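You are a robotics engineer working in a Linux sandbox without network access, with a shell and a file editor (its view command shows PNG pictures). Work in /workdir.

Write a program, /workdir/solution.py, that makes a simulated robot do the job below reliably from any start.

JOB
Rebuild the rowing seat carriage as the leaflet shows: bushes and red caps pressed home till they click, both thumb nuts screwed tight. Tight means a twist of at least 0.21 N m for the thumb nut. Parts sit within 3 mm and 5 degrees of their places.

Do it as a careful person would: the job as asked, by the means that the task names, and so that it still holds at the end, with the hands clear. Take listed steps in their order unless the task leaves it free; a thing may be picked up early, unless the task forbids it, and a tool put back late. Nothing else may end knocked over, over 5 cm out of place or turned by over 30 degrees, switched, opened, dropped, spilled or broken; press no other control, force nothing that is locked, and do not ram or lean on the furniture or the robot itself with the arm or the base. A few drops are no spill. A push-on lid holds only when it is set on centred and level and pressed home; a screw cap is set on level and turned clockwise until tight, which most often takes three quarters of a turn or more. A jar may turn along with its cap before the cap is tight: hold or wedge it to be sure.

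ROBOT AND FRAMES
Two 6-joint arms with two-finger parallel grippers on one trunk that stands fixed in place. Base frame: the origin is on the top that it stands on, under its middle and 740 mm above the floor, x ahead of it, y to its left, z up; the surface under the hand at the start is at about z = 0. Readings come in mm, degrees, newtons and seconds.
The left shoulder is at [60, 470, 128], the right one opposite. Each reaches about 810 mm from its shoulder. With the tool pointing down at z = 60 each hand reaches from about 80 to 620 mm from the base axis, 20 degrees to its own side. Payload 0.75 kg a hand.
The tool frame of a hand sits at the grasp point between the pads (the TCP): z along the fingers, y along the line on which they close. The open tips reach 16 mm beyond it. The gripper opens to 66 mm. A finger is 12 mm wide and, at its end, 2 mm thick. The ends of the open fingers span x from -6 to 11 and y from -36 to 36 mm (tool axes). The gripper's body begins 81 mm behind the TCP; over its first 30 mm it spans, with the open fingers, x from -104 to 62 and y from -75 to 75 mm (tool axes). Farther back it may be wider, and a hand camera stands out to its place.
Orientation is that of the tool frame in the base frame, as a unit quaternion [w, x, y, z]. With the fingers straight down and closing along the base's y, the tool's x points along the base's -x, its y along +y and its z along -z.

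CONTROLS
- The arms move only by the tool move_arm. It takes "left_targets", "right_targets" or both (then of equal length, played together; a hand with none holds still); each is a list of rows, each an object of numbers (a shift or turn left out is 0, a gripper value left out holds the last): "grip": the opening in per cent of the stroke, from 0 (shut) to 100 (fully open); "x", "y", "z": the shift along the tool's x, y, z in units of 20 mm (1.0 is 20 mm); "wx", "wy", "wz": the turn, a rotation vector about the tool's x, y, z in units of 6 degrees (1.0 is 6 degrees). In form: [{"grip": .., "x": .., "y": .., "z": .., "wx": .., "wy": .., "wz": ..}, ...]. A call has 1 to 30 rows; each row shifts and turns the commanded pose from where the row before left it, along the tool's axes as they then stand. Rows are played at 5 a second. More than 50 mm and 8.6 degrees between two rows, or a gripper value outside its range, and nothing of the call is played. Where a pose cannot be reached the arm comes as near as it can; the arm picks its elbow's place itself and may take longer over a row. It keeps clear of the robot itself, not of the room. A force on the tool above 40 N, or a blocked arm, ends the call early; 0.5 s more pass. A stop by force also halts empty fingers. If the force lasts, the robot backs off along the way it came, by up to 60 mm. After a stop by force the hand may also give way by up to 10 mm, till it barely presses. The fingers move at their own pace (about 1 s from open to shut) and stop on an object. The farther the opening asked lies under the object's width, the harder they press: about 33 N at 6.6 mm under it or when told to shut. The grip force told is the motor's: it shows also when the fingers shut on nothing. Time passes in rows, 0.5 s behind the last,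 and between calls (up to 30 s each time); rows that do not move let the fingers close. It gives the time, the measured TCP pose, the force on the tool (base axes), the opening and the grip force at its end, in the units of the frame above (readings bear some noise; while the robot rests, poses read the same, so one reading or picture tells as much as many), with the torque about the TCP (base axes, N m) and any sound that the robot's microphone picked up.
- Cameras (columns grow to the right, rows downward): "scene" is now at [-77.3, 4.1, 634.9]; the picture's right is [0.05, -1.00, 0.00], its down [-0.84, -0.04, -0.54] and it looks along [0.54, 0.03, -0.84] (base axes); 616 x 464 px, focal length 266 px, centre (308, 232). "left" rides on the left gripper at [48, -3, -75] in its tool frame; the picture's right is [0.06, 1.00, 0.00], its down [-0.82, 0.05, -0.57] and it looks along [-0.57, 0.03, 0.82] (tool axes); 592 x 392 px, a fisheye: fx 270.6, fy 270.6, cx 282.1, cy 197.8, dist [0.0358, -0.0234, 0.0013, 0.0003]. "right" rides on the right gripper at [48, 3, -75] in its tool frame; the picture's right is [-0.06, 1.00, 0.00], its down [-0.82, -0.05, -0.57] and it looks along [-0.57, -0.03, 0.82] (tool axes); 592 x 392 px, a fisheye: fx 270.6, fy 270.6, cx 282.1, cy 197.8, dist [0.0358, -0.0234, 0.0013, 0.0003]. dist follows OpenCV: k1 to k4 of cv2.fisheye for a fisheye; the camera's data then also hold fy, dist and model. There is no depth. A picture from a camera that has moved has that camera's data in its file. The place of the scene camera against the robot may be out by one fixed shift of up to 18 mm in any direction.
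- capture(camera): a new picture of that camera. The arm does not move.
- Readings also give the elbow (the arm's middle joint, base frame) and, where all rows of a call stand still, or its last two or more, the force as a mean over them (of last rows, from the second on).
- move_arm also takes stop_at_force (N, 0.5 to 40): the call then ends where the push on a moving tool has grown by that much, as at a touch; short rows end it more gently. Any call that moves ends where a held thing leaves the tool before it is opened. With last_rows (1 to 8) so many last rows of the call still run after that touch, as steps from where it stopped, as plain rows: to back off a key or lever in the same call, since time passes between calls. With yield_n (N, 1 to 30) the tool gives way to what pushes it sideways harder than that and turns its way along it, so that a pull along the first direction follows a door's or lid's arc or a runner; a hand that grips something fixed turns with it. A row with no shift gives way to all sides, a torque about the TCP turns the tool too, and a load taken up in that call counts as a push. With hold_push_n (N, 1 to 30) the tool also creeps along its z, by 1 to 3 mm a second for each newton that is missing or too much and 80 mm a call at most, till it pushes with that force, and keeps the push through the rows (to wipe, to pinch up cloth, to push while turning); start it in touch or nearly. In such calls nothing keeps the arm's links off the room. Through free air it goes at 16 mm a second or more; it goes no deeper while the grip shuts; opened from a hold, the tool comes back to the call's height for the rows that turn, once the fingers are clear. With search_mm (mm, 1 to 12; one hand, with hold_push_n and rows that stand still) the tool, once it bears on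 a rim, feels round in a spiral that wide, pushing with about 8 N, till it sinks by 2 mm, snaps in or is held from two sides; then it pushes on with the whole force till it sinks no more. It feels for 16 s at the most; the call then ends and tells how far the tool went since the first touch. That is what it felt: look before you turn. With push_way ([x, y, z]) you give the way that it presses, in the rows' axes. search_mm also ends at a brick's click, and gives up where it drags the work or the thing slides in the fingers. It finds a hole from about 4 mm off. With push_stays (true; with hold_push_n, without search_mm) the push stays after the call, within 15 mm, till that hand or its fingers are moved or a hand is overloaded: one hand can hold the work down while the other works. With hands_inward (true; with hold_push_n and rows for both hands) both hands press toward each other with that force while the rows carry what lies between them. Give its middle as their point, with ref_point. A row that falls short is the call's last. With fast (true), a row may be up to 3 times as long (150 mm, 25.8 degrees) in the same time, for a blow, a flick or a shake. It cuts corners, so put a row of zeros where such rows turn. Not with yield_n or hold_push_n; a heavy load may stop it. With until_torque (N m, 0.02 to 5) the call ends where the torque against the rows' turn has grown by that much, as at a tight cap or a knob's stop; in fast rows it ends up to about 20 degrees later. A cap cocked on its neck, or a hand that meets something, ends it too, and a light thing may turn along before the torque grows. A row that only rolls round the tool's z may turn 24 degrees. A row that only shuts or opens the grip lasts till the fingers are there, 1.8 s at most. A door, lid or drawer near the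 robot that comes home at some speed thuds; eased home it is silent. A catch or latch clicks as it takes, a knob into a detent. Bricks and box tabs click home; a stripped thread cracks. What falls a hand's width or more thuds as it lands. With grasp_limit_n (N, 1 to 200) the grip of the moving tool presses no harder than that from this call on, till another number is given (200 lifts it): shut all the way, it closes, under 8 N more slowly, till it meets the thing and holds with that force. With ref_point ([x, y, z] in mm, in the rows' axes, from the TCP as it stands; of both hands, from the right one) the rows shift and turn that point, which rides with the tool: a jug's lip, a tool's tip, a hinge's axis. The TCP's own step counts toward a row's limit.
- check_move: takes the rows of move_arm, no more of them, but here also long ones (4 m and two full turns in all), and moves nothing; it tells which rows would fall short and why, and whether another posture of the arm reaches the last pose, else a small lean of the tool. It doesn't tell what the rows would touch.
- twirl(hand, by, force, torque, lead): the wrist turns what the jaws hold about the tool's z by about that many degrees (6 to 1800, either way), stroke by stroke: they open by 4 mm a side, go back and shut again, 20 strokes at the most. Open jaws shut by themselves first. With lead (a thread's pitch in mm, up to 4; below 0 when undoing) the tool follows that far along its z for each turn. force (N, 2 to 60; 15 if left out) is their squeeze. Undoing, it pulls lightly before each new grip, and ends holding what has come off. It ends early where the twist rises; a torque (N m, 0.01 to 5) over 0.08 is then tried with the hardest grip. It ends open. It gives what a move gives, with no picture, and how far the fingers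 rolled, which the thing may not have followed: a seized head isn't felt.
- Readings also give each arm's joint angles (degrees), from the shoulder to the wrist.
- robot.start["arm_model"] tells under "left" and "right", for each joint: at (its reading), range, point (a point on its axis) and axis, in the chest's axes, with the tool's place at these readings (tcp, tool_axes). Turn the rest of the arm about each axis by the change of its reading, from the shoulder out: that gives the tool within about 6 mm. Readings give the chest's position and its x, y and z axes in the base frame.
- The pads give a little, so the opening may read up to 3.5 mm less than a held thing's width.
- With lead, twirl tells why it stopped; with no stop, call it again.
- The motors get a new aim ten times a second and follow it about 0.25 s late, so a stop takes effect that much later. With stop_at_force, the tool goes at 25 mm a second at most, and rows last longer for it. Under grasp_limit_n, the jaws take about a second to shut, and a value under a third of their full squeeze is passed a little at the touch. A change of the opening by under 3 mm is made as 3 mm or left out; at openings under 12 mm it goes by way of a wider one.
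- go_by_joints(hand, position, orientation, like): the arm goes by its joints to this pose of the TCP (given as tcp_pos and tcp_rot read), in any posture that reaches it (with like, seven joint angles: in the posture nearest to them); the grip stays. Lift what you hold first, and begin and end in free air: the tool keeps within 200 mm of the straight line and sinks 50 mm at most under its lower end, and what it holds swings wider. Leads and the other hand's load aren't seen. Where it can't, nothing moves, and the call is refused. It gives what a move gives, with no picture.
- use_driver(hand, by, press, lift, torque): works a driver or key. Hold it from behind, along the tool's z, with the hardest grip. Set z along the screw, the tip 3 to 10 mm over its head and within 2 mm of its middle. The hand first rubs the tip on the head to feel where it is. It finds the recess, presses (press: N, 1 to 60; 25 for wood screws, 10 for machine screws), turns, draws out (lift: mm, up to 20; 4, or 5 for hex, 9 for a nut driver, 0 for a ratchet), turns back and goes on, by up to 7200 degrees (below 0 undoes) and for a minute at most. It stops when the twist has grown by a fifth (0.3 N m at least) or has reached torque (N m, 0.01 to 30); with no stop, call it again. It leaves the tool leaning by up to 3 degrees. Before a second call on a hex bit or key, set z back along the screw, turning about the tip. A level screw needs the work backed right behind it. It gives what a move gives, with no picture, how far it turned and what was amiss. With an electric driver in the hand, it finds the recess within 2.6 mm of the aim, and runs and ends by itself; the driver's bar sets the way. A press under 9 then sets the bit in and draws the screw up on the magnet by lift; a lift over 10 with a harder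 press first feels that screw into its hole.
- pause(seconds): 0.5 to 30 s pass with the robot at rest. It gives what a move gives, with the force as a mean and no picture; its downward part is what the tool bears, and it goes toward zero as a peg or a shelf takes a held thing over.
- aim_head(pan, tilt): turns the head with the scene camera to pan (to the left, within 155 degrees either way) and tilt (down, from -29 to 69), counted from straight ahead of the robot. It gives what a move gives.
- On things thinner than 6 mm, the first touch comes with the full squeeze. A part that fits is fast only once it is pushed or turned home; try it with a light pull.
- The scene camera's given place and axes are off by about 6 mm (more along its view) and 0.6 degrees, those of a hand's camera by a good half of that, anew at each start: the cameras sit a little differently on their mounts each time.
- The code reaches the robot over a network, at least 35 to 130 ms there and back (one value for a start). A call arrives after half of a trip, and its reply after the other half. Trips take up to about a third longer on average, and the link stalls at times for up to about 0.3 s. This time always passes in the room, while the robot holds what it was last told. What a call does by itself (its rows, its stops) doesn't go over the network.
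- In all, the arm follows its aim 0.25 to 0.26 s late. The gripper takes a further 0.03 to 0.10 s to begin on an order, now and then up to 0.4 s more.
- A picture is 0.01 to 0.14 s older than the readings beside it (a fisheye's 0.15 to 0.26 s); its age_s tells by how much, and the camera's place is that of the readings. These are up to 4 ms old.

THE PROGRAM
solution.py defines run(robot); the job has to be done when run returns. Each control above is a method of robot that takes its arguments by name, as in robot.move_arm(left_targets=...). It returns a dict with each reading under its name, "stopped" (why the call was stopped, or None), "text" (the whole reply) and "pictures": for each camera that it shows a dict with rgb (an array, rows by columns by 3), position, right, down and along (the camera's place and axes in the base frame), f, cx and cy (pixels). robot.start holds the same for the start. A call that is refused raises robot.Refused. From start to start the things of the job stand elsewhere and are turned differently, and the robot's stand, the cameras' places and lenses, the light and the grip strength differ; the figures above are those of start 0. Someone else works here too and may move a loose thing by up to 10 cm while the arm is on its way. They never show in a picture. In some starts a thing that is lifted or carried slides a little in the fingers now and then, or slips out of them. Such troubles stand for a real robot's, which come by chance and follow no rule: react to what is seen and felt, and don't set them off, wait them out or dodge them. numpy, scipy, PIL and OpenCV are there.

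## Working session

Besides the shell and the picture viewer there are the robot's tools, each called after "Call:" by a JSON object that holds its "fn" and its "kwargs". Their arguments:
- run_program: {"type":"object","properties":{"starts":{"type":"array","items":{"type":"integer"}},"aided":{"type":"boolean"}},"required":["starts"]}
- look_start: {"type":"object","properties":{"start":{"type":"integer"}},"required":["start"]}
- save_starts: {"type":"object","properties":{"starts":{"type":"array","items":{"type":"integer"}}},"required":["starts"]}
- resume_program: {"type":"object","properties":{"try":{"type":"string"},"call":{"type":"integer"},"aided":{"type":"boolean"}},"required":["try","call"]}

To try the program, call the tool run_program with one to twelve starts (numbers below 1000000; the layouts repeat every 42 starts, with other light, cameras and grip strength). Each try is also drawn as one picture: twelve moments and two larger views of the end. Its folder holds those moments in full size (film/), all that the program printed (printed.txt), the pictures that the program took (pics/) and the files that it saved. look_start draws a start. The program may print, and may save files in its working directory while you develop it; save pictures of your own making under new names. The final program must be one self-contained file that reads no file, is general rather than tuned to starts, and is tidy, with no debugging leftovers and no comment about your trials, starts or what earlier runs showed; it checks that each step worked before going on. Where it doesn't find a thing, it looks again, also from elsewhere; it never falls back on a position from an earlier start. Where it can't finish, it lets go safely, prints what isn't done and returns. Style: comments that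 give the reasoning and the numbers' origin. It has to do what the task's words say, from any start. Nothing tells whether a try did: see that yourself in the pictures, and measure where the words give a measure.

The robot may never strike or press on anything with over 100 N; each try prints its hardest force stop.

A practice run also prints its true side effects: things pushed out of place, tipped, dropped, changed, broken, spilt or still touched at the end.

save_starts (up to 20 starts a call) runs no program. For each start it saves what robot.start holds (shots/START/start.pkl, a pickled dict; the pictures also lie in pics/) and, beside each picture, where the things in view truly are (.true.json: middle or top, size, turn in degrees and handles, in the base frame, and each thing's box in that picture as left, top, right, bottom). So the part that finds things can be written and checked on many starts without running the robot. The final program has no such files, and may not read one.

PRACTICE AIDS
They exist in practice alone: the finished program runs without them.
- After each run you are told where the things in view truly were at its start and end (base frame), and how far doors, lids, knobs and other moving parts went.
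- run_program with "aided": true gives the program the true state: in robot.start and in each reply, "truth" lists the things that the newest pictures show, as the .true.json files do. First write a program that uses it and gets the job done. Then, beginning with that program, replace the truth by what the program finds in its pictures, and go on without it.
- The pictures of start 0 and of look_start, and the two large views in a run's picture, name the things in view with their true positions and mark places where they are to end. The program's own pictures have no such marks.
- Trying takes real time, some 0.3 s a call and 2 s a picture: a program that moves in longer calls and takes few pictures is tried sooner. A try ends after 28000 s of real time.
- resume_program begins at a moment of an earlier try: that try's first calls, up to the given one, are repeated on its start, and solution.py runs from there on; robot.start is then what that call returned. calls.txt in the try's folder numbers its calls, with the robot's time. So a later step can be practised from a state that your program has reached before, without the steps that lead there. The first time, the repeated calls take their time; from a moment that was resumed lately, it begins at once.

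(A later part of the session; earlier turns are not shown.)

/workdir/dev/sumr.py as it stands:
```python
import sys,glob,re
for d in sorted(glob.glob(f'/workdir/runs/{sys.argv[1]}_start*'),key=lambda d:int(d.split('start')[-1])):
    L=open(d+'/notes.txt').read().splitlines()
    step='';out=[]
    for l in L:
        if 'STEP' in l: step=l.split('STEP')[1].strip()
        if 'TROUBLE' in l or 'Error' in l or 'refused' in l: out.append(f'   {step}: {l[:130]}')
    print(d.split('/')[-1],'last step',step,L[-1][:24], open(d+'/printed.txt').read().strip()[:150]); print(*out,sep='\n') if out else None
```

Call:
{"fn": "run_program", "kwargs": {"starts": [20,21,22,23,24,25,26,27,28,29,30,31], "aided": true}}

```text
start 20: the program ran to its end; ended at 2252 s after 1242 calls; force stops 1, the hardest at 40 N; side effects: none; picture: runs/023_start20/film.png
truly, at the start (base frame, mm): side plate middle [426.0, -370.0, 24.0], turned 4.0 degrees; spacer ring middle [187.0, 17.0, 4.0], turned -72.0 degrees; seat roller middle [91.0, 314.0, 25.0], turned 71.0 degrees; guide roller middle [135.0, 109.0, 11.0], turned -98.0 degrees; spacer sleeve middle [167.0, -44.0, 20.0], turned -153.0 degrees; spacer ring middle [250.0, 239.0, 4.0], turned -93.0 degrees; seat roller middle [511.0, 175.0, 25.0], turned -96.0 degrees; guide roller middle [424.0, 135.0, 11.0], turned 92.0 degrees; spacer sleeve middle [464.0, 87.0, 20.0], turned 120.0 degrees; bronze bush middle [434.0, -65.0, 8.0], turned -57.0 degrees; thumb nut middle [193.0, -418.0, 13.0], turned -146.0 degrees; push cap middle [308.0, -271.0, 8.0], turned 114.0 degrees; bronze bush middle [485.0, -225.0, 8.0], turned 145.0 degrees; thumb nut middle [240.0, -248.0, 13.0], turned -6.0 degrees; push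 cap middle [183.0, -115.0, 8.0], turned 67.0 degrees; carriage frame middle [317.0, -80.0, 55.0], turned -90.0 degrees
truly, at the end (base frame, mm): side plate middle [316.0, -81.0, 102.0], turned -90.0 degrees; seat roller middle [330.0, -10.0, 61.0], turned -107.0 degrees; guide roller middle [280.0, -117.0, 39.0], turned -37.0 degrees; spacer sleeve middle [280.0, -44.0, 70.0], turned 105.0 degrees; seat roller middle [329.0, -150.0, 61.0], turned -73.0 degrees; guide roller middle [279.0, -44.0, 39.0], turned 64.0 degrees; spacer sleeve middle [280.0, -116.0, 70.0], turned 89.0 degrees; thumb nut middle [330.0, -150.0, 107.0], turned -162.0 degrees; push cap middle [138.0, 67.0, 9.0], turned 129.0 degrees; thumb nut middle [330.0, -10.0, 107.0], turned -74.0 degrees; push cap middle [280.0, -44.0, 103.0], turned 67.0 degrees; yellow plate middle [405.0, 472.0, 59.0], turned 93.0 degrees; green plate middle [405.0, 564.0, 65.0], turned -98.0 degrees; blue plate middle [405.0, 380.0, 53.0], turned 90.0 degrees; star nut middle [405.0, 426.0, 38.0], turned 0.0 degrees; rubber washer middle [405.0, 518.0, 36.0], turned 90.0 degrees
Stopped: the fingers missed the push cap. Not done: push cap.

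start 21: the program ran to its end; ended at 1787 s after 994 calls; force stops 0; side effects: rw cap0 is still touched; picture: runs/023_start21/film.png
truly, at the start (base frame, mm): side plate middle [495.0, -409.0, 22.0], turned 164.0 degrees; spacer ring middle [148.0, -68.0, 4.0], turned -123.0 degrees; seat roller middle [390.0, 131.0, 25.0], turned -49.0 degrees; guide roller middle [67.0, 228.0, 11.0], turned -58.0 degrees; spacer sleeve middle [467.0, 118.0, 20.0], turned 162.0 degrees; spacer ring middle [181.0, 277.0, 4.0], turned -20.0 degrees; seat roller middle [292.0, 96.0, 25.0], turned -175.0 degrees; guide roller middle [482.0, 166.0, 11.0], turned -98.0 degrees; spacer sleeve middle [422.0, -25.0, 20.0], turned 113.0 degrees; bronze bush middle [354.0, 300.0, 8.0], turned 166.0 degrees; thumb nut middle [199.0, -323.0, 13.0], turned 168.0 degrees; push cap middle [346.0, -256.0, 8.0], turned 43.0 degrees; bronze bush middle [201.0, -94.0, 8.0], turned -175.0 degrees; thumb nut middle [139.0, -157.0, 13.0], turned 39.0 degrees; push cap middle [431.0, -173.0, 8.0], turned 158.0 degrees; carriage frame middle [317.0, -80.0, 55.0], turned -90.0 degrees
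truly, at the end (base frame, mm): side plate middle [317.0, -79.0, 102.0], turned -90.0 degrees; guide roller middle [280.0, -116.0, 39.0], turned -148.0 degrees; spacer sleeve middle [280.0, -115.0, 70.0], turned 99.0 degrees; seat roller middle [330.0, -150.0, 61.0], turned -145.0 degrees; guide roller middle [280.0, -44.0, 39.0], turned -165.0 degrees; thumb nut middle [330.0, -150.0, 107.0], turned 59.0 degrees; push cap middle [54.0, 31.0, 8.0], turned 36.0 degrees; thumb nut middle [330.0, -10.0, 107.0], turned -151.0 degrees; push cap middle [280.0, -43.0, 103.0], turned 9.0 degrees; carriage frame middle [317.0, -80.0, 55.0], turned -90.0 degrees
Stopped: the arm is in its own way. Not done: push cap.

start 22: the program ran to its end; ended at 891 s after 451 calls; force stops 1, the hardest at 52 N; side effects: none; picture: runs/023_start22/film.png
truly, at the start (base frame, mm): side plate middle [451.0, -411.0, 21.0], turned 178.0 degrees; spacer ring middle [343.0, 99.0, 4.0], turned 63.0 degrees; seat roller middle [176.0, -29.0, 25.0], turned -13.0 degrees; guide roller middle [353.0, 289.0, 11.0], turned 158.0 degrees; spacer sleeve middle [425.0, 142.0, 20.0], turned 23.0 degrees; spacer ring middle [461.0, 23.0, 4.0], turned 0.0 degrees; seat roller middle [158.0, -130.0, 25.0], turned 166.0 degrees; guide roller middle [233.0, 187.0, 11.0], turned -174.0 degrees; spacer sleeve middle [276.0, 133.0, 20.0], turned 174.0 degrees; bronze bush middle [494.0, -71.0, 8.0], turned -159.0 degrees; thumb nut middle [305.0, -343.0, 13.0], turned 84.0 degrees; push cap middle [196.0, -385.0, 8.0], turned -73.0 degrees; bronze bush middle [462.0, -228.0, 8.0], turned 32.0 degrees; thumb nut middle [94.0, -177.0, 13.0], turned -165.0 degrees; push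 cap middle [479.0, -131.0, 8.0], turned 66.0 degrees; carriage frame middle [317.0, -80.0, 55.0], turned -90.0 degrees
truly, at the end (base frame, mm): side plate middle [451.0, -411.0, 21.0], turned 178.0 degrees; seat roller middle [330.0, -9.0, 61.0], turned -103.0 degrees; guide roller middle [353.0, 289.0, 11.0], turned 158.0 degrees; spacer sleeve middle [425.0, 142.0, 20.0], turned 23.0 degrees; seat roller middle [331.0, -150.0, 61.0], turned 118.0 degrees; guide roller middle [233.0, 187.0, 11.0], turned -174.0 degrees; spacer sleeve middle [276.0, 133.0, 20.0], turned 174.0 degrees; bronze bush middle [421.0, -80.0, 12.0], turned -130.0 degrees; thumb nut middle [305.0, -343.0, 13.0], turned 84.0 degrees; push cap middle [196.0, -385.0, 8.0], turned -73.0 degrees; bronze bush middle [330.0, -9.0, 82.0], turned -149.0 degrees; thumb nut middle [94.0, -177.0, 13.0], turned -165.0 degrees; push cap middle [479.0, -131.0, 8.0], turned 66.0 degrees; yellow plate middle [405.0, 472.0, 59.0], turned 93.0 degrees; green plate middle [405.0, 564.0, 65.0], turned -97.0 degrees; blue plate middle [405.0, 380.0, 53.0], turned 91.0 degrees
Stopped: the fingers met something above the bronze bush. Not done: bronze bush, guide roller, guide roller, spacer sleeve, spacer sleeve, side plate, thumb nut, thumb nut, push cap, push cap.

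start 23: the program ran to its end; ended at 2776 s after 1484 calls; force stops 1, the hardest at 46 N; side effects: none; picture: runs/023_start23/film.png
truly, at the start (base frame, mm): side plate middle [332.0, -416.0, 22.0], turned -39.0 degrees; spacer ring middle [195.0, 81.0, 4.0], turned -156.0 degrees; seat roller middle [195.0, 202.0, 25.0], turned -77.0 degrees; guide roller middle [365.0, 191.0, 11.0], turned 20.0 degrees; spacer sleeve middle [133.0, -9.0, 20.0], turned -147.0 degrees; spacer ring middle [139.0, 151.0, 4.0], turned -172.0 degrees; seat roller middle [348.0, 90.0, 25.0], turned -107.0 degrees; guide roller middle [217.0, 288.0, 11.0], turned -102.0 degrees; spacer sleeve middle [332.0, 280.0, 20.0], turned 156.0 degrees; bronze bush middle [363.0, -77.0, 8.0], turned 106.0 degrees; thumb nut middle [82.0, -33.0, 13.0], turned -66.0 degrees; push cap middle [92.0, -307.0, 8.0], turned -169.0 degrees; bronze bush middle [252.0, 145.0, 8.0], turned -90.0 degrees; thumb nut middle [35.0, -241.0, 13.0], turned 145.0 degrees; push cap middle [102.0, -222.0, 8.0], turned 4.0 degrees; carriage frame middle [217.0, -80.0, 55.0], turned -90.0 degrees
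truly, at the end (base frame, mm): side plate middle [217.0, -80.0, 102.0], turned -91.0 degrees; seat roller middle [230.0, -150.0, 61.0], turned -151.0 degrees; guide roller middle [180.0, -116.0, 39.0], turned -128.0 degrees; guide roller middle [180.0, -43.0, 39.0], turned 160.0 degrees; thumb nut middle [230.0, -150.0, 107.0], turned -15.0 degrees; push cap middle [180.0, -44.0, 103.0], turned 72.0 degrees; thumb nut middle [230.0, -10.0, 107.0], turned -43.0 degrees; push cap middle [152.0, -11.0, 35.0], turned 104.0 degrees; yellow plate middle [305.0, 472.0, 59.0], turned 93.0 degrees; green plate middle [305.0, 564.0, 65.0], turned -97.0 degrees; blue plate middle [305.0, 380.0, 53.0], turned 91.0 degrees; star nut middle [305.0, 426.0, 38.0], turned 0.0 degrees; rubber washer middle [305.0, 518.0, 36.0], turned 90.0 degrees; white plate middle [305.0, 610.0, 48.0], turned -90.0 degrees; dumbbell bar middle [155.0, 730.0, 92.0], turned -90.0 degrees; dumbbell leaflet middle [508.0, 730.0, 133.0], turned -90.0 degrees
Stopped: no push cap is found within reach. Not done: push cap.

start 24: the program ran to its end; ended at 1204 s after 523 calls; force stops 1, the hardest at 51 N; side effects: none; picture: runs/023_start24/film.png
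truly, at the start (base frame, mm): side plate middle [329.0, -381.0, 19.0], turned -111.0 degrees; spacer ring middle [529.0, 263.0, 4.0], turned -128.0 degrees; seat roller middle [165.0, 60.0, 25.0], turned -36.0 degrees; guide roller middle [145.0, -43.0, 11.0], turned 165.0 degrees; spacer sleeve middle [208.0, -78.0, 20.0], turned 60.0 degrees; spacer ring middle [347.0, 244.0, 4.0], turned -7.0 degrees; seat roller middle [454.0, -181.0, 25.0], turned -4.0 degrees; guide roller middle [509.0, 194.0, 11.0], turned 132.0 degrees; spacer sleeve middle [322.0, 165.0, 20.0], turned 14.0 degrees; bronze bush middle [378.0, 190.0, 8.0], turned -147.0 degrees; thumb nut middle [105.0, -322.0, 13.0], turned -157.0 degrees; push cap middle [271.0, -303.0, 8.0], turned -36.0 degrees; bronze bush middle [163.0, 155.0, 8.0], turned -49.0 degrees; thumb nut middle [464.0, -55.0, 13.0], turned -130.0 degrees; push cap middle [224.0, -274.0, 8.0], turned -19.0 degrees; carriage frame middle [317.0, -80.0, 55.0], turned -90.0 degrees
truly, at the end (base frame, mm): side plate middle [327.0, -379.0, 19.0], turned -112.0 degrees; spacer ring middle [330.0, -9.0, 40.0], turned -14.0 degrees; seat roller middle [165.0, 60.0, 25.0], turned -36.0 degrees; guide roller middle [145.0, -43.0, 11.0], turned 165.0 degrees; spacer sleeve middle [208.0, -78.0, 20.0], turned 60.0 degrees; spacer ring middle [330.0, -10.0, 32.0], turned -15.0 degrees; seat roller middle [454.0, -181.0, 25.0], turned -4.0 degrees; guide roller middle [509.0, 194.0, 11.0], turned 132.0 degrees; spacer sleeve middle [322.0, 165.0, 20.0], turned 14.0 degrees; bronze bush middle [378.0, 190.0, 8.0], turned -147.0 degrees; thumb nut middle [105.0, -322.0, 13.0], turned -157.0 degrees; push cap middle [271.0, -303.0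, 8.0], turned -36.0 degrees; bronze bush middle [163.0, 155.0, 8.0], turned -49.0 degrees; thumb nut middle [464.0, -55.0, 13.0], turned -130.0 degrees; push cap middle [224.0, -274.0, 8.0], turned -19.0 degrees; yellow plate middle [405.0, 472.0, 59.0], turned 93.0 degrees
Stopped: no free way for the arm. Not done: spacer ring, seat roller, seat roller, bronze bush, bronze bush, guide roller, guide roller, spacer sleeve, spacer sleeve, side plate, thumb nut, thumb nut, push cap, push cap.

start 25: the program ran to its end; ended at 2064 s after 1066 calls; force stops 5, the hardest at 53 N; side effects: none; picture: runs/023_start25/film.png
truly, at the start (base frame, mm): side plate middle [435.0, -380.0, 25.0], turned -170.0 degrees; spacer ring middle [357.0, 258.0, 4.0], turned -154.0 degrees; seat roller middle [422.0, -156.0, 25.0], turned 44.0 degrees; guide roller middle [342.0, 93.0, 11.0], turned 98.0 degrees; spacer sleeve middle [244.0, 220.0, 20.0], turned 24.0 degrees; spacer ring middle [365.0, -59.0, 4.0], turned -77.0 degrees; seat roller middle [282.0, 278.0, 25.0], turned 63.0 degrees; guide roller middle [210.0, 152.0, 11.0], turned 125.0 degrees; spacer sleeve middle [92.0, 131.0, 20.0], turned -65.0 degrees; bronze bush middle [406.0, 291.0, 8.0], turned 174.0 degrees; thumb nut middle [104.0, -317.0, 13.0], turned -173.0 degrees; push cap middle [140.0, -76.0, 8.0], turned -177.0 degrees; bronze bush middle [436.0, 9.0, 8.0], turned -118.0 degrees; thumb nut middle [170.0, -363.0, 13.0], turned -34.0 degrees; push cap middle [194.0, -273.0, 8.0], turned 0.0 degrees; carriage frame middle [267.0, -80.0, 55.0], turned -90.0 degrees
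truly, at the end (base frame, mm): side plate middle [266.0, -80.0, 102.0], turned -90.0 degrees; seat roller middle [280.0, -150.0, 61.0], turned 71.0 degrees; guide roller middle [230.0, -44.0, 39.0], turned 28.0 degrees; guide roller middle [229.0, -116.0, 39.0], turned 95.0 degrees; thumb nut middle [280.0, -10.0, 107.0], turned 136.0 degrees; push cap middle [140.0, -76.0, 8.0], turned -177.0 degrees; thumb nut middle [170.0, -363.0, 13.0], turned -34.0 degrees; push cap middle [194.0, -273.0, 8.0], turned 0.0 degrees; yellow plate middle [355.0, 472.0, 59.0], turned 93.0 degrees; green plate middle [355.0, 564.0, 65.0], turned -98.0 degrees; blue plate middle [355.0, 380.0, 53.0], turned 90.0 degrees; star nut middle [355.0, 426.0, 38.0], turned 0.0 degrees; rubber washer middle [355.0, 518.0, 36.0], turned 90.0 degrees; white plate middle [355.0, 610.0, 48.0], turned -90.0 degrees; dumbbell bar middle [205.0, 730.0, 92.0], turned -90.0 degrees
Stopped: the arm is in its own way. Not done: thumb nut, push cap, push cap.

start 26: the program ran to its end; ended at 3791 s after 1507 calls; force stops 0; side effects: none; picture: runs/023_start26/film.png
truly, at the start (base frame, mm): side plate middle [468.0, -370.0, 24.0], turned 5.0 degrees; spacer ring middle [222.0, 283.0, 4.0], turned 143.0 degrees; seat roller middle [381.0, 277.0, 25.0], turned -38.0 degrees; guide roller middle [285.0, 393.0, 11.0], turned -161.0 degrees; spacer sleeve middle [144.0, -24.0, 20.0], turned 68.0 degrees; spacer ring middle [162.0, 161.0, 4.0], turned -98.0 degrees; seat roller middle [355.0, 87.0, 25.0], turned 137.0 degrees; guide roller middle [303.0, 203.0, 11.0], turned 78.0 degrees; spacer sleeve middle [237.0, 66.0, 20.0], turned 101.0 degrees; bronze bush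 middle [110.0, 139.0, 8.0], turned -137.0 degrees; thumb nut middle [219.0, -381.0, 13.0], turned -155.0 degrees; push cap middle [88.0, -210.0, 8.0], turned -149.0 degrees; bronze bush middle [276.0, -237.0, 8.0], turned 114.0 degrees; thumb nut middle [161.0, -188.0, 13.0], turned 40.0 degrees; push cap middle [271.0, -365.0, 8.0], turned -43.0 degrees; carriage frame middle [317.0, -80.0, 55.0], turned -90.0 degrees
truly, at the end (base frame, mm): side plate middle [468.0, -370.0, 24.0], turned 5.0 degrees; seat roller middle [89.0, 113.0, 23.0], turned -140.0 degrees; guide roller middle [285.0, 393.0, 11.0], turned -161.0 degrees; spacer sleeve middle [144.0, -24.0, 20.0], turned 68.0 degrees; spacer ring middle [328.0, -150.0, 33.0], turned -99.0 degrees; seat roller middle [328.0, -10.0, 62.0], turned -149.0 degrees; guide roller middle [303.0, 203.0, 11.0], turned 78.0 degrees; spacer sleeve middle [237.0, 66.0, 20.0], turned 101.0 degrees; bronze bush middle [113.0, 146.0, 8.0], turned -141.0 degrees; thumb nut middle [219.0, -381.0, 13.0], turned -155.0 degrees; push cap middle [88.0, -210.0, 8.0], turned -149.0 degrees; bronze bush middle [276.0, -237.0, 8.0], turned 114.0 degrees; thumb nut middle [161.0, -188.0, 13.0], turned 40.0 degrees; push cap middle [271.0, -365.0, 8.0], turned -43.0 degrees; yellow plate middle [405.0, 472.0, 59.0], turned 93.0 degrees; green plate middle [405.0, 564.0, 65.0], turned -98.0 degrees
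Stopped: the arm does not get where it should. Not done: seat roller, bronze bush, bronze bush, guide roller, guide roller, spacer sleeve, spacer sleeve, side plate, thumb nut, thumb nut, push cap, push cap.

start 27: the program ran to its end; ended at 1186 s after 429 calls; force stops 0; side effects: none; picture: runs/023_start27/film.png
truly, at the start (base frame, mm): side plate middle [444.0, -386.0, 25.0], turned 97.0 degrees; spacer ring middle [485.0, 100.0, 4.0], turned -159.0 degrees; seat roller middle [107.0, 251.0, 25.0], turned -102.0 degrees; guide roller middle [232.0, 178.0, 11.0], turned -132.0 degrees; spacer sleeve middle [504.0, 247.0, 20.0], turned -129.0 degrees; spacer ring middle [429.0, 102.0, 4.0], turned -65.0 degrees; seat roller middle [334.0, 114.0, 25.0], turned 105.0 degrees; guide roller middle [275.0, 306.0, 11.0], turned 15.0 degrees; spacer sleeve middle [433.0, 37.0, 20.0], turned -19.0 degrees; bronze bush middle [487.0, -75.0, 8.0], turned -77.0 degrees; thumb nut middle [194.0, -363.0, 13.0], turned 37.0 degrees; push cap middle [284.0, -255.0, 8.0], turned -53.0 degrees; bronze bush middle [485.0, -164.0, 8.0], turned -133.0 degrees; thumb nut middle [202.0, -290.0, 13.0], turned 63.0 degrees; push cap middle [253.0, -342.0, 8.0], turned 83.0 degrees; carriage frame middle [317.0, -80.0, 55.0], turned -90.0 degrees
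truly, at the end (base frame, mm): side plate middle [444.0, -386.0, 25.0], turned 97.0 degrees; spacer ring middle [330.0, -150.0, 32.0], turned -151.0 degrees; seat roller middle [330.0, -149.0, 61.0], turned 31.0 degrees; guide roller middle [232.0, 178.0, 11.0], turned -132.0 degrees; spacer sleeve middle [504.0, 247.0, 20.0], turned -129.0 degrees; seat roller middle [329.0, -9.0, 61.0], turned -101.0 degrees; guide roller middle [275.0, 306.0, 11.0], turned 15.0 degrees; spacer sleeve middle [433.0, 37.0, 20.0], turned -19.0 degrees; bronze bush middle [492.0, -77.0, 8.0], turned -75.0 degrees; thumb nut middle [194.0, -363.0, 13.0], turned 37.0 degrees; push cap middle [284.0, -255.0, 8.0], turned -53.0 degrees; bronze bush middle [493.0, -114.0, 8.0], turned 78.0 degrees; thumb nut middle [202.0, -290.0, 13.0], turned 63.0 degrees; push cap middle [253.0, -342.0, 8.0], turned 83.0 degrees; yellow plate middle [405.0, 472.0, 59.0], turned 93.0 degrees; green plate middle [405.0, 564.0, 65.0], turned -97.0 degrees
Stopped: the bronze bush does not go over its pin. Not done: bronze bush, bronze bush, guide roller, guide roller, spacer sleeve, spacer sleeve, side plate, thumb nut, thumb nut, push cap, push cap.

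start 28: the program ran to its end; ended at 1955 s after 1017 calls; force stops 1, the hardest at 41 N; side effects: none; picture: runs/023_start28/film.png
truly, at the start (base frame, mm): side plate middle [442.0, -330.0, 25.0], turned -88.0 degrees; spacer ring middle [585.0, 254.0, 4.0], turned -13.0 degrees; seat roller middle [335.0, 109.0, 25.0], turned -138.0 degrees; guide roller middle [437.0, 47.0, 11.0], turned -97.0 degrees; spacer sleeve middle [487.0, -40.0, 20.0], turned 127.0 degrees; spacer ring middle [181.0, 73.0, 4.0], turned -6.0 degrees; seat roller middle [400.0, 222.0, 25.0], turned 35.0 degrees; guide roller middle [204.0, 198.0, 11.0], turned -20.0 degrees; spacer sleeve middle [492.0, 151.0, 20.0], turned -180.0 degrees; bronze bush middle [473.0, -161.0, 8.0], turned 101.0 degrees; thumb nut middle [431.0, -109.0, 13.0], turned -129.0 degrees; push cap middle [272.0, -370.0, 8.0], turned 84.0 degrees; bronze bush middle [537.0, -326.0, 8.0], turned -172.0 degrees; thumb nut middle [174.0, -294.0, 13.0], turned 8.0 degrees; push cap middle [152.0, -149.0, 8.0], turned -94.0 degrees; carriage frame middle [317.0, -80.0, 55.0], turned -90.0 degrees
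truly, at the end (base frame, mm): side plate middle [317.0, -80.0, 102.0], turned -90.0 degrees; seat roller middle [330.0, -10.0, 61.0], turned -11.0 degrees; guide roller middle [280.0, -44.0, 39.0], turned 161.0 degrees; seat roller middle [331.0, -150.0, 61.0], turned -112.0 degrees; guide roller middle [280.0, -116.0, 39.0], turned -106.0 degrees; thumb nut middle [330.0, -150.0, 107.0], turned -150.0 degrees; push cap middle [280.0, -44.0, 103.0], turned 26.0 degrees; thumb nut middle [330.0, -10.0, 107.0], turned 87.0 degrees; push cap middle [280.0, -116.0, 103.0], turned -37.0 degrees; yellow plate middle [405.0, 472.0, 59.0], turned 93.0 degrees; green plate middle [405.0, 564.0, 65.0], turned -97.0 degrees; blue plate middle [405.0, 380.0, 53.0], turned 91.0 degrees; star nut middle [405.0, 426.0, 38.0], turned 0.0 degrees; rubber washer middle [405.0, 518.0, 36.0], turned 90.0 degrees; dumbbell bar middle [255.0, 730.0, 92.0], turned -90.0 degrees; white plate middle [405.0, 610.0, 48.0], turned -90.0 degrees

start 29: the program ran to its end; ended at 2163 s after 1098 calls; force stops 1, the hardest at 42 N; side effects: none; picture: runs/023_start29/film.png
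truly, at the start (base frame, mm): side plate middle [434.0, -414.0, 22.0], turned 142.0 degrees; spacer ring middle [169.0, 32.0, 4.0], turned -79.0 degrees; seat roller middle [290.0, 256.0, 25.0], turned -78.0 degrees; guide roller middle [57.0, 133.0, 11.0], turned 88.0 degrees; spacer sleeve middle [156.0, 232.0, 20.0], turned 26.0 degrees; spacer ring middle [430.0, 148.0, 4.0], turned -128.0 degrees; seat roller middle [474.0, 16.0, 25.0], turned -80.0 degrees; guide roller middle [443.0, -128.0, 11.0], turned 163.0 degrees; spacer sleeve middle [218.0, 60.0, 20.0], turned 174.0 degrees; bronze bush middle [438.0, -220.0, 8.0], turned 24.0 degrees; thumb nut middle [177.0, -272.0, 13.0], turned 38.0 degrees; push cap middle [109.0, -310.0, 8.0], turned 49.0 degrees; bronze bush middle [338.0, -239.0, 8.0], turned -55.0 degrees; thumb nut middle [164.0, -184.0, 13.0], turned -163.0 degrees; push cap middle [261.0, -297.0, 8.0], turned 60.0 degrees; yellow plate middle [405.0, 472.0, 59.0], turned 93.0 degrees
truly, at the end (base frame, mm): side plate middle [318.0, -80.0, 102.0], turned -90.0 degrees; seat roller middle [330.0, -10.0, 61.0], turned 141.0 degrees; guide roller middle [280.0, -44.0, 39.0], turned 46.0 degrees; spacer sleeve middle [281.0, -116.0, 70.0], turned 4.0 degrees; spacer ring middle [331.0, -150.0, 32.0], turned -167.0 degrees; seat roller middle [330.0, -150.0, 61.0], turned -63.0 degrees; guide roller middle [280.0, -117.0, 39.0], turned 119.0 degrees; spacer sleeve middle [280.0, -44.0, 70.0], turned 120.0 degrees; thumb nut middle [330.0, -10.0, 107.0], turned -118.0 degrees; push cap middle [280.0, -44.0, 103.0], turned -12.0 degrees; bronze bush middle [330.0, -150.0, 82.0], turned -88.0 degrees; thumb nut middle [331.0, -150.0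, 107.0], turned -136.0 degrees; push cap middle [280.0, -116.0, 103.0], turned -34.0 degrees; yellow plate middle [405.0, 472.0, 59.0], turned 93.0 degrees; green plate middle [405.0, 564.0, 65.0], turned -97.0 degrees; blue plate middle [405.0, 380.0, 53.0], turned 91.0 degrees

start 30: the program ran to its end; ended at 3229 s after 1581 calls; force stops 1, the hardest at 43 N; side effects: none; picture: runs/023_start30/film.png
truly, at the start (base frame, mm): side plate middle [464.0, -417.0, 21.0], turned -10.0 degrees; spacer ring middle [350.0, 76.0, 4.0], turned 126.0 degrees; seat roller middle [427.0, 191.0, 25.0], turned 73.0 degrees; guide roller middle [344.0, 221.0, 11.0], turned 103.0 degrees; spacer sleeve middle [433.0, 295.0, 20.0], turned -84.0 degrees; spacer ring middle [467.0, -68.0, 4.0], turned -52.0 degrees; seat roller middle [141.0, 85.0, 25.0], turned 58.0 degrees; guide roller middle [210.0, 85.0, 11.0], turned -12.0 degrees; spacer sleeve middle [156.0, 295.0, 20.0], turned 98.0 degrees; bronze bush middle [437.0, -172.0, 8.0], turned -25.0 degrees; thumb nut middle [128.0, -235.0, 13.0], turned 50.0 degrees; push cap middle [120.0, -298.0, 8.0], turned -110.0 degrees; bronze bush middle [191.0, 16.0, 8.0], turned 11.0 degrees; thumb nut middle [227.0, -239.0, 13.0], turned 21.0 degrees; push cap middle [273.0, -387.0, 8.0], turned -129.0 degrees; carriage frame middle [317.0, -80.0, 55.0], turned -90.0 degrees
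truly, at the end (base frame, mm): side plate middle [317.0, -79.0, 102.0], turned -90.0 degrees; guide roller middle [280.0, -116.0, 39.0], turned 9.0 degrees; seat roller middle [330.0, -150.0, 61.0], turned -66.0 degrees; guide roller middle [280.0, -43.0, 39.0], turned 166.0 degrees; thumb nut middle [330.0, -150.0, 107.0], turned -78.0 degrees; push cap middle [280.0, -116.0, 103.0], turned 159.0 degrees; thumb nut middle [330.0, -10.0, 107.0], turned -148.0 degrees; push cap middle [313.0, -98.0, 104.0], turned 177.0 degrees; yellow plate middle [405.0, 472.0, 59.0], turned 93.0 degrees; green plate middle [405.0, 564.0, 65.0], turned -98.0 degrees; blue plate middle [405.0, 380.0, 53.0], turned 90.0 degrees; star nut middle [405.0, 426.0, 38.0], turned 0.0 degrees; rubber washer middle [405.0, 518.0, 36.0], turned 90.0 degrees; dumbbell bar middle [255.0, 730.0, 92.0], turned -90.0 degrees; white plate middle [405.0, 610.0, 48.0], turned -90.0 degrees

start 31: the program ran to its end; ended at 1079 s after 502 calls; force stops 5, the hardest at 47 N; side effects: db bar was pushed out of place; picture: runs/023_start31/film.png
truly, at the start (base frame, mm): side plate middle [365.0, -417.0, 22.0], turned -145.0 degrees; spacer ring middle [464.0, 97.0, 4.0], turned -23.0 degrees; seat roller middle [147.0, 169.0, 25.0], turned 170.0 degrees; guide roller middle [357.0, 234.0, 11.0], turned -94.0 degrees; spacer sleeve middle [348.0, 152.0, 20.0], turned 6.0 degrees; spacer ring middle [435.0, 197.0, 4.0], turned -13.0 degrees; seat roller middle [297.0, 98.0, 25.0], turned -92.0 degrees; guide roller middle [97.0, 267.0, 11.0], turned -50.0 degrees; spacer sleeve middle [27.0, 195.0, 20.0], turned -7.0 degrees; bronze bush middle [487.0, 353.0, 8.0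], turned 65.0 degrees; thumb nut middle [231.0, -229.0, 13.0], turned 43.0 degrees; push cap middle [368.0, -325.0, 8.0], turned -34.0 degrees; bronze bush middle [182.0, -30.0, 8.0], turned -88.0 degrees; thumb nut middle [189.0, -311.0, 13.0], turned 114.0 degrees; push cap middle [291.0, -244.0, 8.0], turned 119.0 degrees; carriage frame middle [317.0, -80.0, 55.0], turned -90.0 degrees
truly, at the end (base frame, mm): side plate middle [365.0, -417.0, 22.0], turned -145.0 degrees; spacer ring middle [362.0, 40.0, 11.0], turned 146.0 degrees; seat roller middle [147.0, 169.0, 25.0], turned 170.0 degrees; guide roller middle [357.0, 234.0, 11.0], turned -94.0 degrees; spacer sleeve middle [348.0, 152.0, 20.0], turned 6.0 degrees; spacer ring middle [330.0, -10.0, 32.0], turned 157.0 degrees; seat roller middle [297.0, 98.0, 25.0], turned -92.0 degrees; guide roller middle [97.0, 267.0, 11.0], turned -50.0 degrees; spacer sleeve middle [27.0, 195.0, 20.0], turned -7.0 degrees; bronze bush middle [487.0, 353.0, 8.0], turned 65.0 degrees; thumb nut middle [231.0, -229.0, 13.0], turned 43.0 degrees; push cap middle [368.0, -325.0, 8.0], turned -34.0 degrees; bronze bush middle [182.0, -30.0, 8.0], turned -88.0 degrees; thumb nut middle [189.0, -311.0, 13.0], turned 114.0 degrees; push cap middle [291.0, -244.0, 8.0], turned 119.0 degrees; yellow plate middle [405.0, 472.0, 59.0], turned 93.0 degrees
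Stopped: the arm is in its own way. Not done: spacer ring, seat roller, seat roller, bronze bush, bronze bush, guide roller, guide roller, spacer sleeve, spacer sleeve, side plate, thumb nut, thumb nut, push cap, push cap.
```

```bash
cd /workdir; ls; ls runs | tail -30; wc -l src/*.py; python3 dev/sumr.py 023 | head -150
```

```text
build.py
dev
pics
runs
shots
solution.py
src
src_ctx3
src_run020
start0
tmp
017_start6
018_start16
018_start23
018_start5
018_start6
019_start16
020_start10
020_start11
020_start12
020_start13
020_start14
020_start15
020_start16
020_start17
020_start18
020_start19
021_start15
022_start15
023_start20
023_start21
023_start22
023_start23
023_start24
023_start25
023_start26
023_start27
023_start28
023_start29
023_start30
023_start31
    91 src/10_base.py
   223 src/20_view.py
   409 src/30_arm.py
    90 src/40_things.py
   187 src/45_parts.py
    53 src/47_plate.py
   209 src/50_room.py
   350 src/60_hand.py
   558 src/70_job.py
  2170 total
023_start20 last step 14 push cap [1241 p347 t2247] TROUBL Stopped: the fingers missed the push cap. Not done: push cap.
   0 spacer ring: [29 p10 t56] TROUBLE the held thing left the tool
   4 bronze bush: [193 p48 t346] TROUBLE the held thing left the tool
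   5 bronze bush: [250 p62 t449] TROUBLE the held thing left the tool
   5 bronze bush: [269 p70 t499] TROUBLE the arm is in its own way
   5 bronze bush: [419 p134 t848] TROUBLE no bronze bush is found within reach
   6 guide roller: [529 p167 t1070] TROUBLE the fingers met something above the guide roller
   6 guide roller: [544 p171 t1096] TROUBLE the held thing left the tool
   11 thumb nut: [702 p212 t1352] TROUBLE the held thing left the tool
   11 thumb nut: [732 p221 t1411] TROUBLE the thumb nut has not taken its thread
   11 thumb nut: [766 p230 t1469] TROUBLE the thumb nut is not on its pin
   11 thumb nut: [781 p235 t1509] TROUBLE the arm is in its own way
   11 thumb nut: [843 p251 t1644] TROUBLE the thumb nut has not taken its thread
   12 thumb nut: [931 p262 t1786] TROUBLE the held thing left the tool
   13 push cap: [1039 p280 t1961] TROUBLE the push cap is not on its pin
   14 push cap: [1071 p290 t2004] TROUBLE the fingers missed the push cap
   14 push cap: [1088 p294 t2031] TROUBLE the held thing left the tool
   14 push cap: [1109 p302 t2058] TROUBLE the fingers missed the push cap
   14 push cap: [1132 p311 t2088] TROUBLE the fingers missed the push cap
   14 push cap: [1146 p314 t2112] TROUBLE the fingers missed the push cap
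   14 push cap: [1168 p323 t2141] TROUBLE the fingers missed the push cap
   14 push cap: [1183 p326 t2166] TROUBLE the fingers missed the push cap
   14 push cap: [1206 p335 t2197] TROUBLE the fingers missed the push cap
   14 push cap: [1228 p344 t2225] TROUBLE the fingers missed the push cap
   14 push cap: [1241 p347 t2247] TROUBLE the fingers missed the push cap
023_start21 last step 14 push cap [992 p274 t1785] TROUBLE Stopped: the arm is in its own way. Not done: push cap.
   2 seat roller: [86 p24 t162] TROUBLE the held thing left the tool
   5 bronze bush: [189 p50 t343] TROUBLE the held thing left the tool
   6 guide roller: [252 p64 t440] TROUBLE the held thing left the tool
   11 thumb nut: [426 p111 t724] TROUBLE the held thing left the tool
   12 thumb nut: [742 p215 t1373] TROUBLE no thumb nut is found within reach
   13 push cap: [860 p238 t1566] TROUBLE the push cap is not on its pin
   13 push cap: [871 p241 t1590] TROUBLE the fingers missed the push cap
   13 push cap: [886 p246 t1614] TROUBLE the fingers missed the push cap
   13 push cap: [900 p251 t1636] TROUBLE the fingers missed the push cap
   13 push cap: [911 p254 t1654] TROUBLE the fingers missed the push cap
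   14 push cap: [947 p264 t1709] TROUBLE the held thing left the tool
   14 push cap: [958 p268 t1729] TROUBLE the arm is in its own way
   14 push cap: [970 p271 t1753] TROUBLE the arm is in its own way
   14 push cap: [986 p274 t1780] TROUBLE the arm is in its own way
   14 push cap: [987 p274 t1781] TROUBLE the arm is in its own way
   14 push cap: [988 p274 t1782] TROUBLE the arm is in its own way
   14 push cap: [989 p274 t1782] TROUBLE the arm is in its own way
   14 push cap: [990 p274 t1783] TROUBLE the arm is in its own way
   14 push cap: [991 p274 t1784] TROUBLE the arm is in its own way
   14 push cap: [992 p274 t1785] TROUBLE the arm is in its own way
023_start22 last step 5 bronze bush [450 p160 t886] TROUBLE  Stopped: the fingers met something above the bronze bush. Not done: bronze bush, guide roller, guide roller, spacer sleeve, spacer sleeve, side plate,
   0 spacer ring: [30 p10 t59] TROUBLE the held thing left the tool
   3 seat roller: [119 p34 t201] TROUBLE the held thing left the tool
   5 bronze bush: [199 p54 t324] TROUBLE the held thing left the tool
   5 bronze bush: [249 p75 t438] TROUBLE the fingers met something above the bronze bush
   5 bronze bush: [273 p85 t492] TROUBLE the fingers met something above the bronze bush
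   5 bronze bush: [283 p88 t512] TROUBLE the fingers met something above the bronze bush
   5 bronze bush: [292 p91 t531] TROUBLE stopped in row 5 (left hand): the force on the tool passed its limit at 52 N (the readings are from after t
   5 bronze bush: [320 p103 t591] TROUBLE the fingers met something above the bronze bush
   5 bronze bush: [387 p134 t752] TROUBLE the fingers met something above the bronze bush
   5 bronze bush: [403 p140 t786] TROUBLE the fingers met something above the bronze bush
   5 bronze bush: [412 p143 t806] TROUBLE the arm is in its own way
   5 bronze bush: [450 p160 t886] TROUBLE the fingers met something above the bronze bush
023_start23 last step 14 push cap [1483 p515 t2773] TROUBL Stopped: no push cap is found within reach. Not done: push cap.
   2 seat roller: [103 p28 t185] TROUBLE the held thing left the tool
   4 bronze bush: [207 p55 t364] TROUBLE the held thing left the tool
   7 guide roller: [363 p91 t622] TROUBLE the held thing left the tool
   8 spacer sleeve: [416 p105 t721] TROUBLE the held thing left the tool
   13 push cap: [651 p144 t1107] TROUBLE the held thing left the tool
   14 push cap: [767 p193 t1334] TROUBLE no push cap is found within reach
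   14 push cap: [845 p228 t1490] TROUBLE no push cap is found within reach
   14 push cap: [923 p263 t1649] TROUBLE no push cap is found within reach
   14 push cap: [1001 p298 t1806] TROUBLE no push cap is found within reach
   14 push cap: [1084 p336 t1978] TROUBLE no push cap is found within reach
   14 push cap: [1163 p371 t2136] TROUBLE no push cap is found within reach
   14 push cap: [1243 p407 t2294] TROUBLE no push cap is found within reach
   14 push cap: [1324 p443 t2456] TROUBLE no push cap is found within reach
   14 push cap: [1403 p479 t2613] TROUBLE no push cap is found within reach
   14 push cap: [1483 p515 t2773] TROUBLE no push cap is found within reach
023_start24 last step 1 spacer ring [523 p188 t1204] TROUBLE Stopped: no free way for the arm. Not done: spacer ring, seat roller, seat roller, bronze bush, bronze bush, guide roller, guide roller, spacer sleeve
   0 spacer ring: [30 p10 t59] TROUBLE the held thing left the tool
   0 spacer ring: [58 p19 t108] TROUBLE the spacer ring is not on its pin
   0 spacer ring: [135 p32 t240] TROUBLE the spacer ring does not go home
   1 spacer ring: [173 p41 t334] TROUBLE the fingers missed the spacer ring
   1 spacer ring: [205 p52 t425] TROUBLE no free way for the arm
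   1 spacer ring: [248 p72 t535] TROUBLE no free way for the arm
   1 spacer ring: [259 p76 t566] TROUBLE no free way for the arm
   1 spacer ring: [290 p91 t641] TROUBLE stopped in row 12 (left hand): the force on the tool passed its limit at 51 N (the readings are from after 
   1 spacer ring: [292 p91 t644] TROUBLE stopped in row 4 (left hand): the held thing left the tool; the commanded pose is now the measured one
   1 spacer ring: [307 p97 t683] TROUBLE the arm is in its own way
   1 spacer ring: [320 p100 t731] TROUBLE the arm is in its own way
   1 spacer ring: [504 p181 t1144] TROUBLE no spacer ring is found within reach
   1 spacer ring: [523 p188 t1204] TROUBLE no free way for the arm
023_start25 last step 12 thumb nut [1065 p323 t2061] TROUBL Stopped: the arm is in its own way. Not done: thumb nut, push cap, push cap.
   1 spacer ring: [52 p15 t97] TROUBLE the held thing left the tool
   2 seat roller: [88 p25 t160] TROUBLE the held thing left the tool
   3 seat roller: [150 p45 t306] TROUBLE the held thing left the tool
   4 bronze bush: [267 p82 t522] TROUBLE the held thing left the tool
   5 bronze bush: [485 p166 t1016] TROUBLE stopped in row 14 (right hand): the force on the tool passed its limit at 53 N (the readings are from aft
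   5 bronze bush: [558 p193 t1178] TROUBLE stopped in row 8 (right hand): the held thing left the tool; the commanded pose is now the measured one
   6 guide roller: [602 p203 t1244] TROUBLE the held thing left the tool
   7 guide roller: [689 p224 t1389] TROUBLE the held thing left the tool
   8 spacer sleeve: [740 p237 t1471] TROUBLE the held thing left the tool
   9 spacer sleeve: [775 p247 t1527] TROUBLE the held thing left the tool
   11 thumb nut: [847 p269 t1649] TROUBLE the arm is in its own way
   11 thumb nut: [864 p273 t1676] TROUBLE the held thing left the tool
   12 thumb nut: [945 p285 t1817] TROUBLE the arm is in its own way
   12 thumb nut: [956 p288 t1833] TROUBLE the arm is in its own way
   12 thumb nut: [969 p292 t1865] TROUBLE stopped in row 16 (right hand): the force on the tool passed its limit at 40 N (the readings are from aft
   12 thumb nut: [981 p295 t1884] TROUBLE the arm is in its own way
   12 thumb nut: [998 p300 t1925] TROUBLE stopped in row 15 (right hand): the force on the tool passed its limit at 40 N (the readings are from aft
   12 thumb nut: [1009 p304 t1946] TROUBLE the arm is in its own way
   12 thumb nut: [1032 p313 t1996] TROUBLE the arm is in its own way
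   12 thumb nut: [1043 p316 t2013] TROUBLE the arm is in its own way
   12 thumb nut: [1054 p319 t2040] TROUBLE stopped in row 15 (right hand): the force on the tool passed its limit at 40 N (the readings are from af
   12 thumb nut: [1065 p323 t2061] TROUBLE the arm is in its own way
023_start26 last step 3 seat roller [1506 p591 t3785] TROUBL Stopped: the arm does not get where it should. Not done: seat roller, bronze bush, bronze bush, guide roller, guide roller, spacer sleeve, spacer slee
   2 seat roller: [112 p28 t198] TROUBLE the held thing left the tool
   2 seat roller: [142 p37 t248] TROUBLE the seat roller is not on its pin
   2 seat roller: [184 p47 t321] TROUBLE the arm does not get where it should
   3 seat roller: [391 p133 t851] TROUBLE no seat roller is found within reach
   3 seat roller: [588 p214 t1389] TROUBLE no seat roller is found within reach
   3 seat roller: [618 p224 t1469] TROUBLE the fingers met something above the seat roller
   3 seat roller: [689 p251 t1642] TROUBLE the held thing left the tool
   3 seat roller: [888 p333 t2186] TROUBLE no seat roller is found within reach
   3 seat roller: [918 p342 t2258] TROUBLE the fingers missed the seat roller
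   3 seat roller: [1119 p423 t2829] TROUBLE no seat roller is found within reach
   3 seat roller: [1299 p504 t3271] TROUBLE no seat roller is found within reach
   3 seat roller: [1487 p585 t3738] TROUBLE no seat roller is found within reach
   3 seat roller: [1506 p591 t3785] TROUBLE the arm does not get where it should
023_start27 last step 4 bronze bush [425 p95 t1177]    reach Stopped: the bronze bush does not go over its pin. Not done: bronze bush, bronze bush, guide roller, guide roller, spacer sleeve, spacer sleeve, side 
   3 seat roller: [148 p39 t269] TROUBLE the held thing left the tool
   4 bronze bush: [187 p49 t338] TROUBLE the held thing left the tool
   4 bronze bush: [218 p55 t437] TROUBLE the bronze bush does not go over its pin
   4 bronze bush: [246 p60 t534] TROUBLE the bronze bush does not go over its pin
   4 bronze bush: [272 p65 t627] TROUBLE the bronze bush does not go over its pin
   4 bronze bush: [297 p70 t722] TROUBLE the bronze bush does not go over its pin
   4 bronze bush: [320 p75 t812] TROUBLE the bronze bush does not go over its pin
   4 bronze bush: [346 p80 t904] TROUBLE the bronze bush does not go over its pin
   4 bronze bush: [370 p85 t982] TROUBLE the bronze bush does not go over its pin
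   4 bronze bush: [394 p90 t1071] TROUBLE the bronze bush does not go over its pin
   4 bronze bush: [421 p95 t1170] TROUBLE the bronze bush does not go over its pin
023_start28 last step 14 push cap [1015 p268 t1950]    che 
   1 spacer ring: [50 p15 t105] TROUBLE the held thing left the tool
   2 seat roller: [120 p32 t232] TROUBLE the held thing left the tool
   3 seat roller: [164 p43 t318] TROUBLE the held thing left the tool
   4 bronze bush: [241 p66 t453] TROUBLE the held thing left the tool
   11 thumb nut: [521 p134 t922] TROUBLE the held thing left the tool
   12 thumb nut: [610 p146 t1088] TROUBLE the arm is in its own way
   12 thumb nut: [702 p182 t1340] TROUBLE the arm is in its own way
   12 thumb nut: [831 p232 t1677] TROUBLE the held thing left the tool
   13 push cap: [918 p239 t1807] TROUBLE the held thing left the tool
   14 push cap: [970 p254 t1880] TROUBLE the held thing left the tool
023_start29 last step 14 push cap [1096 p316 t2158]    che 
```

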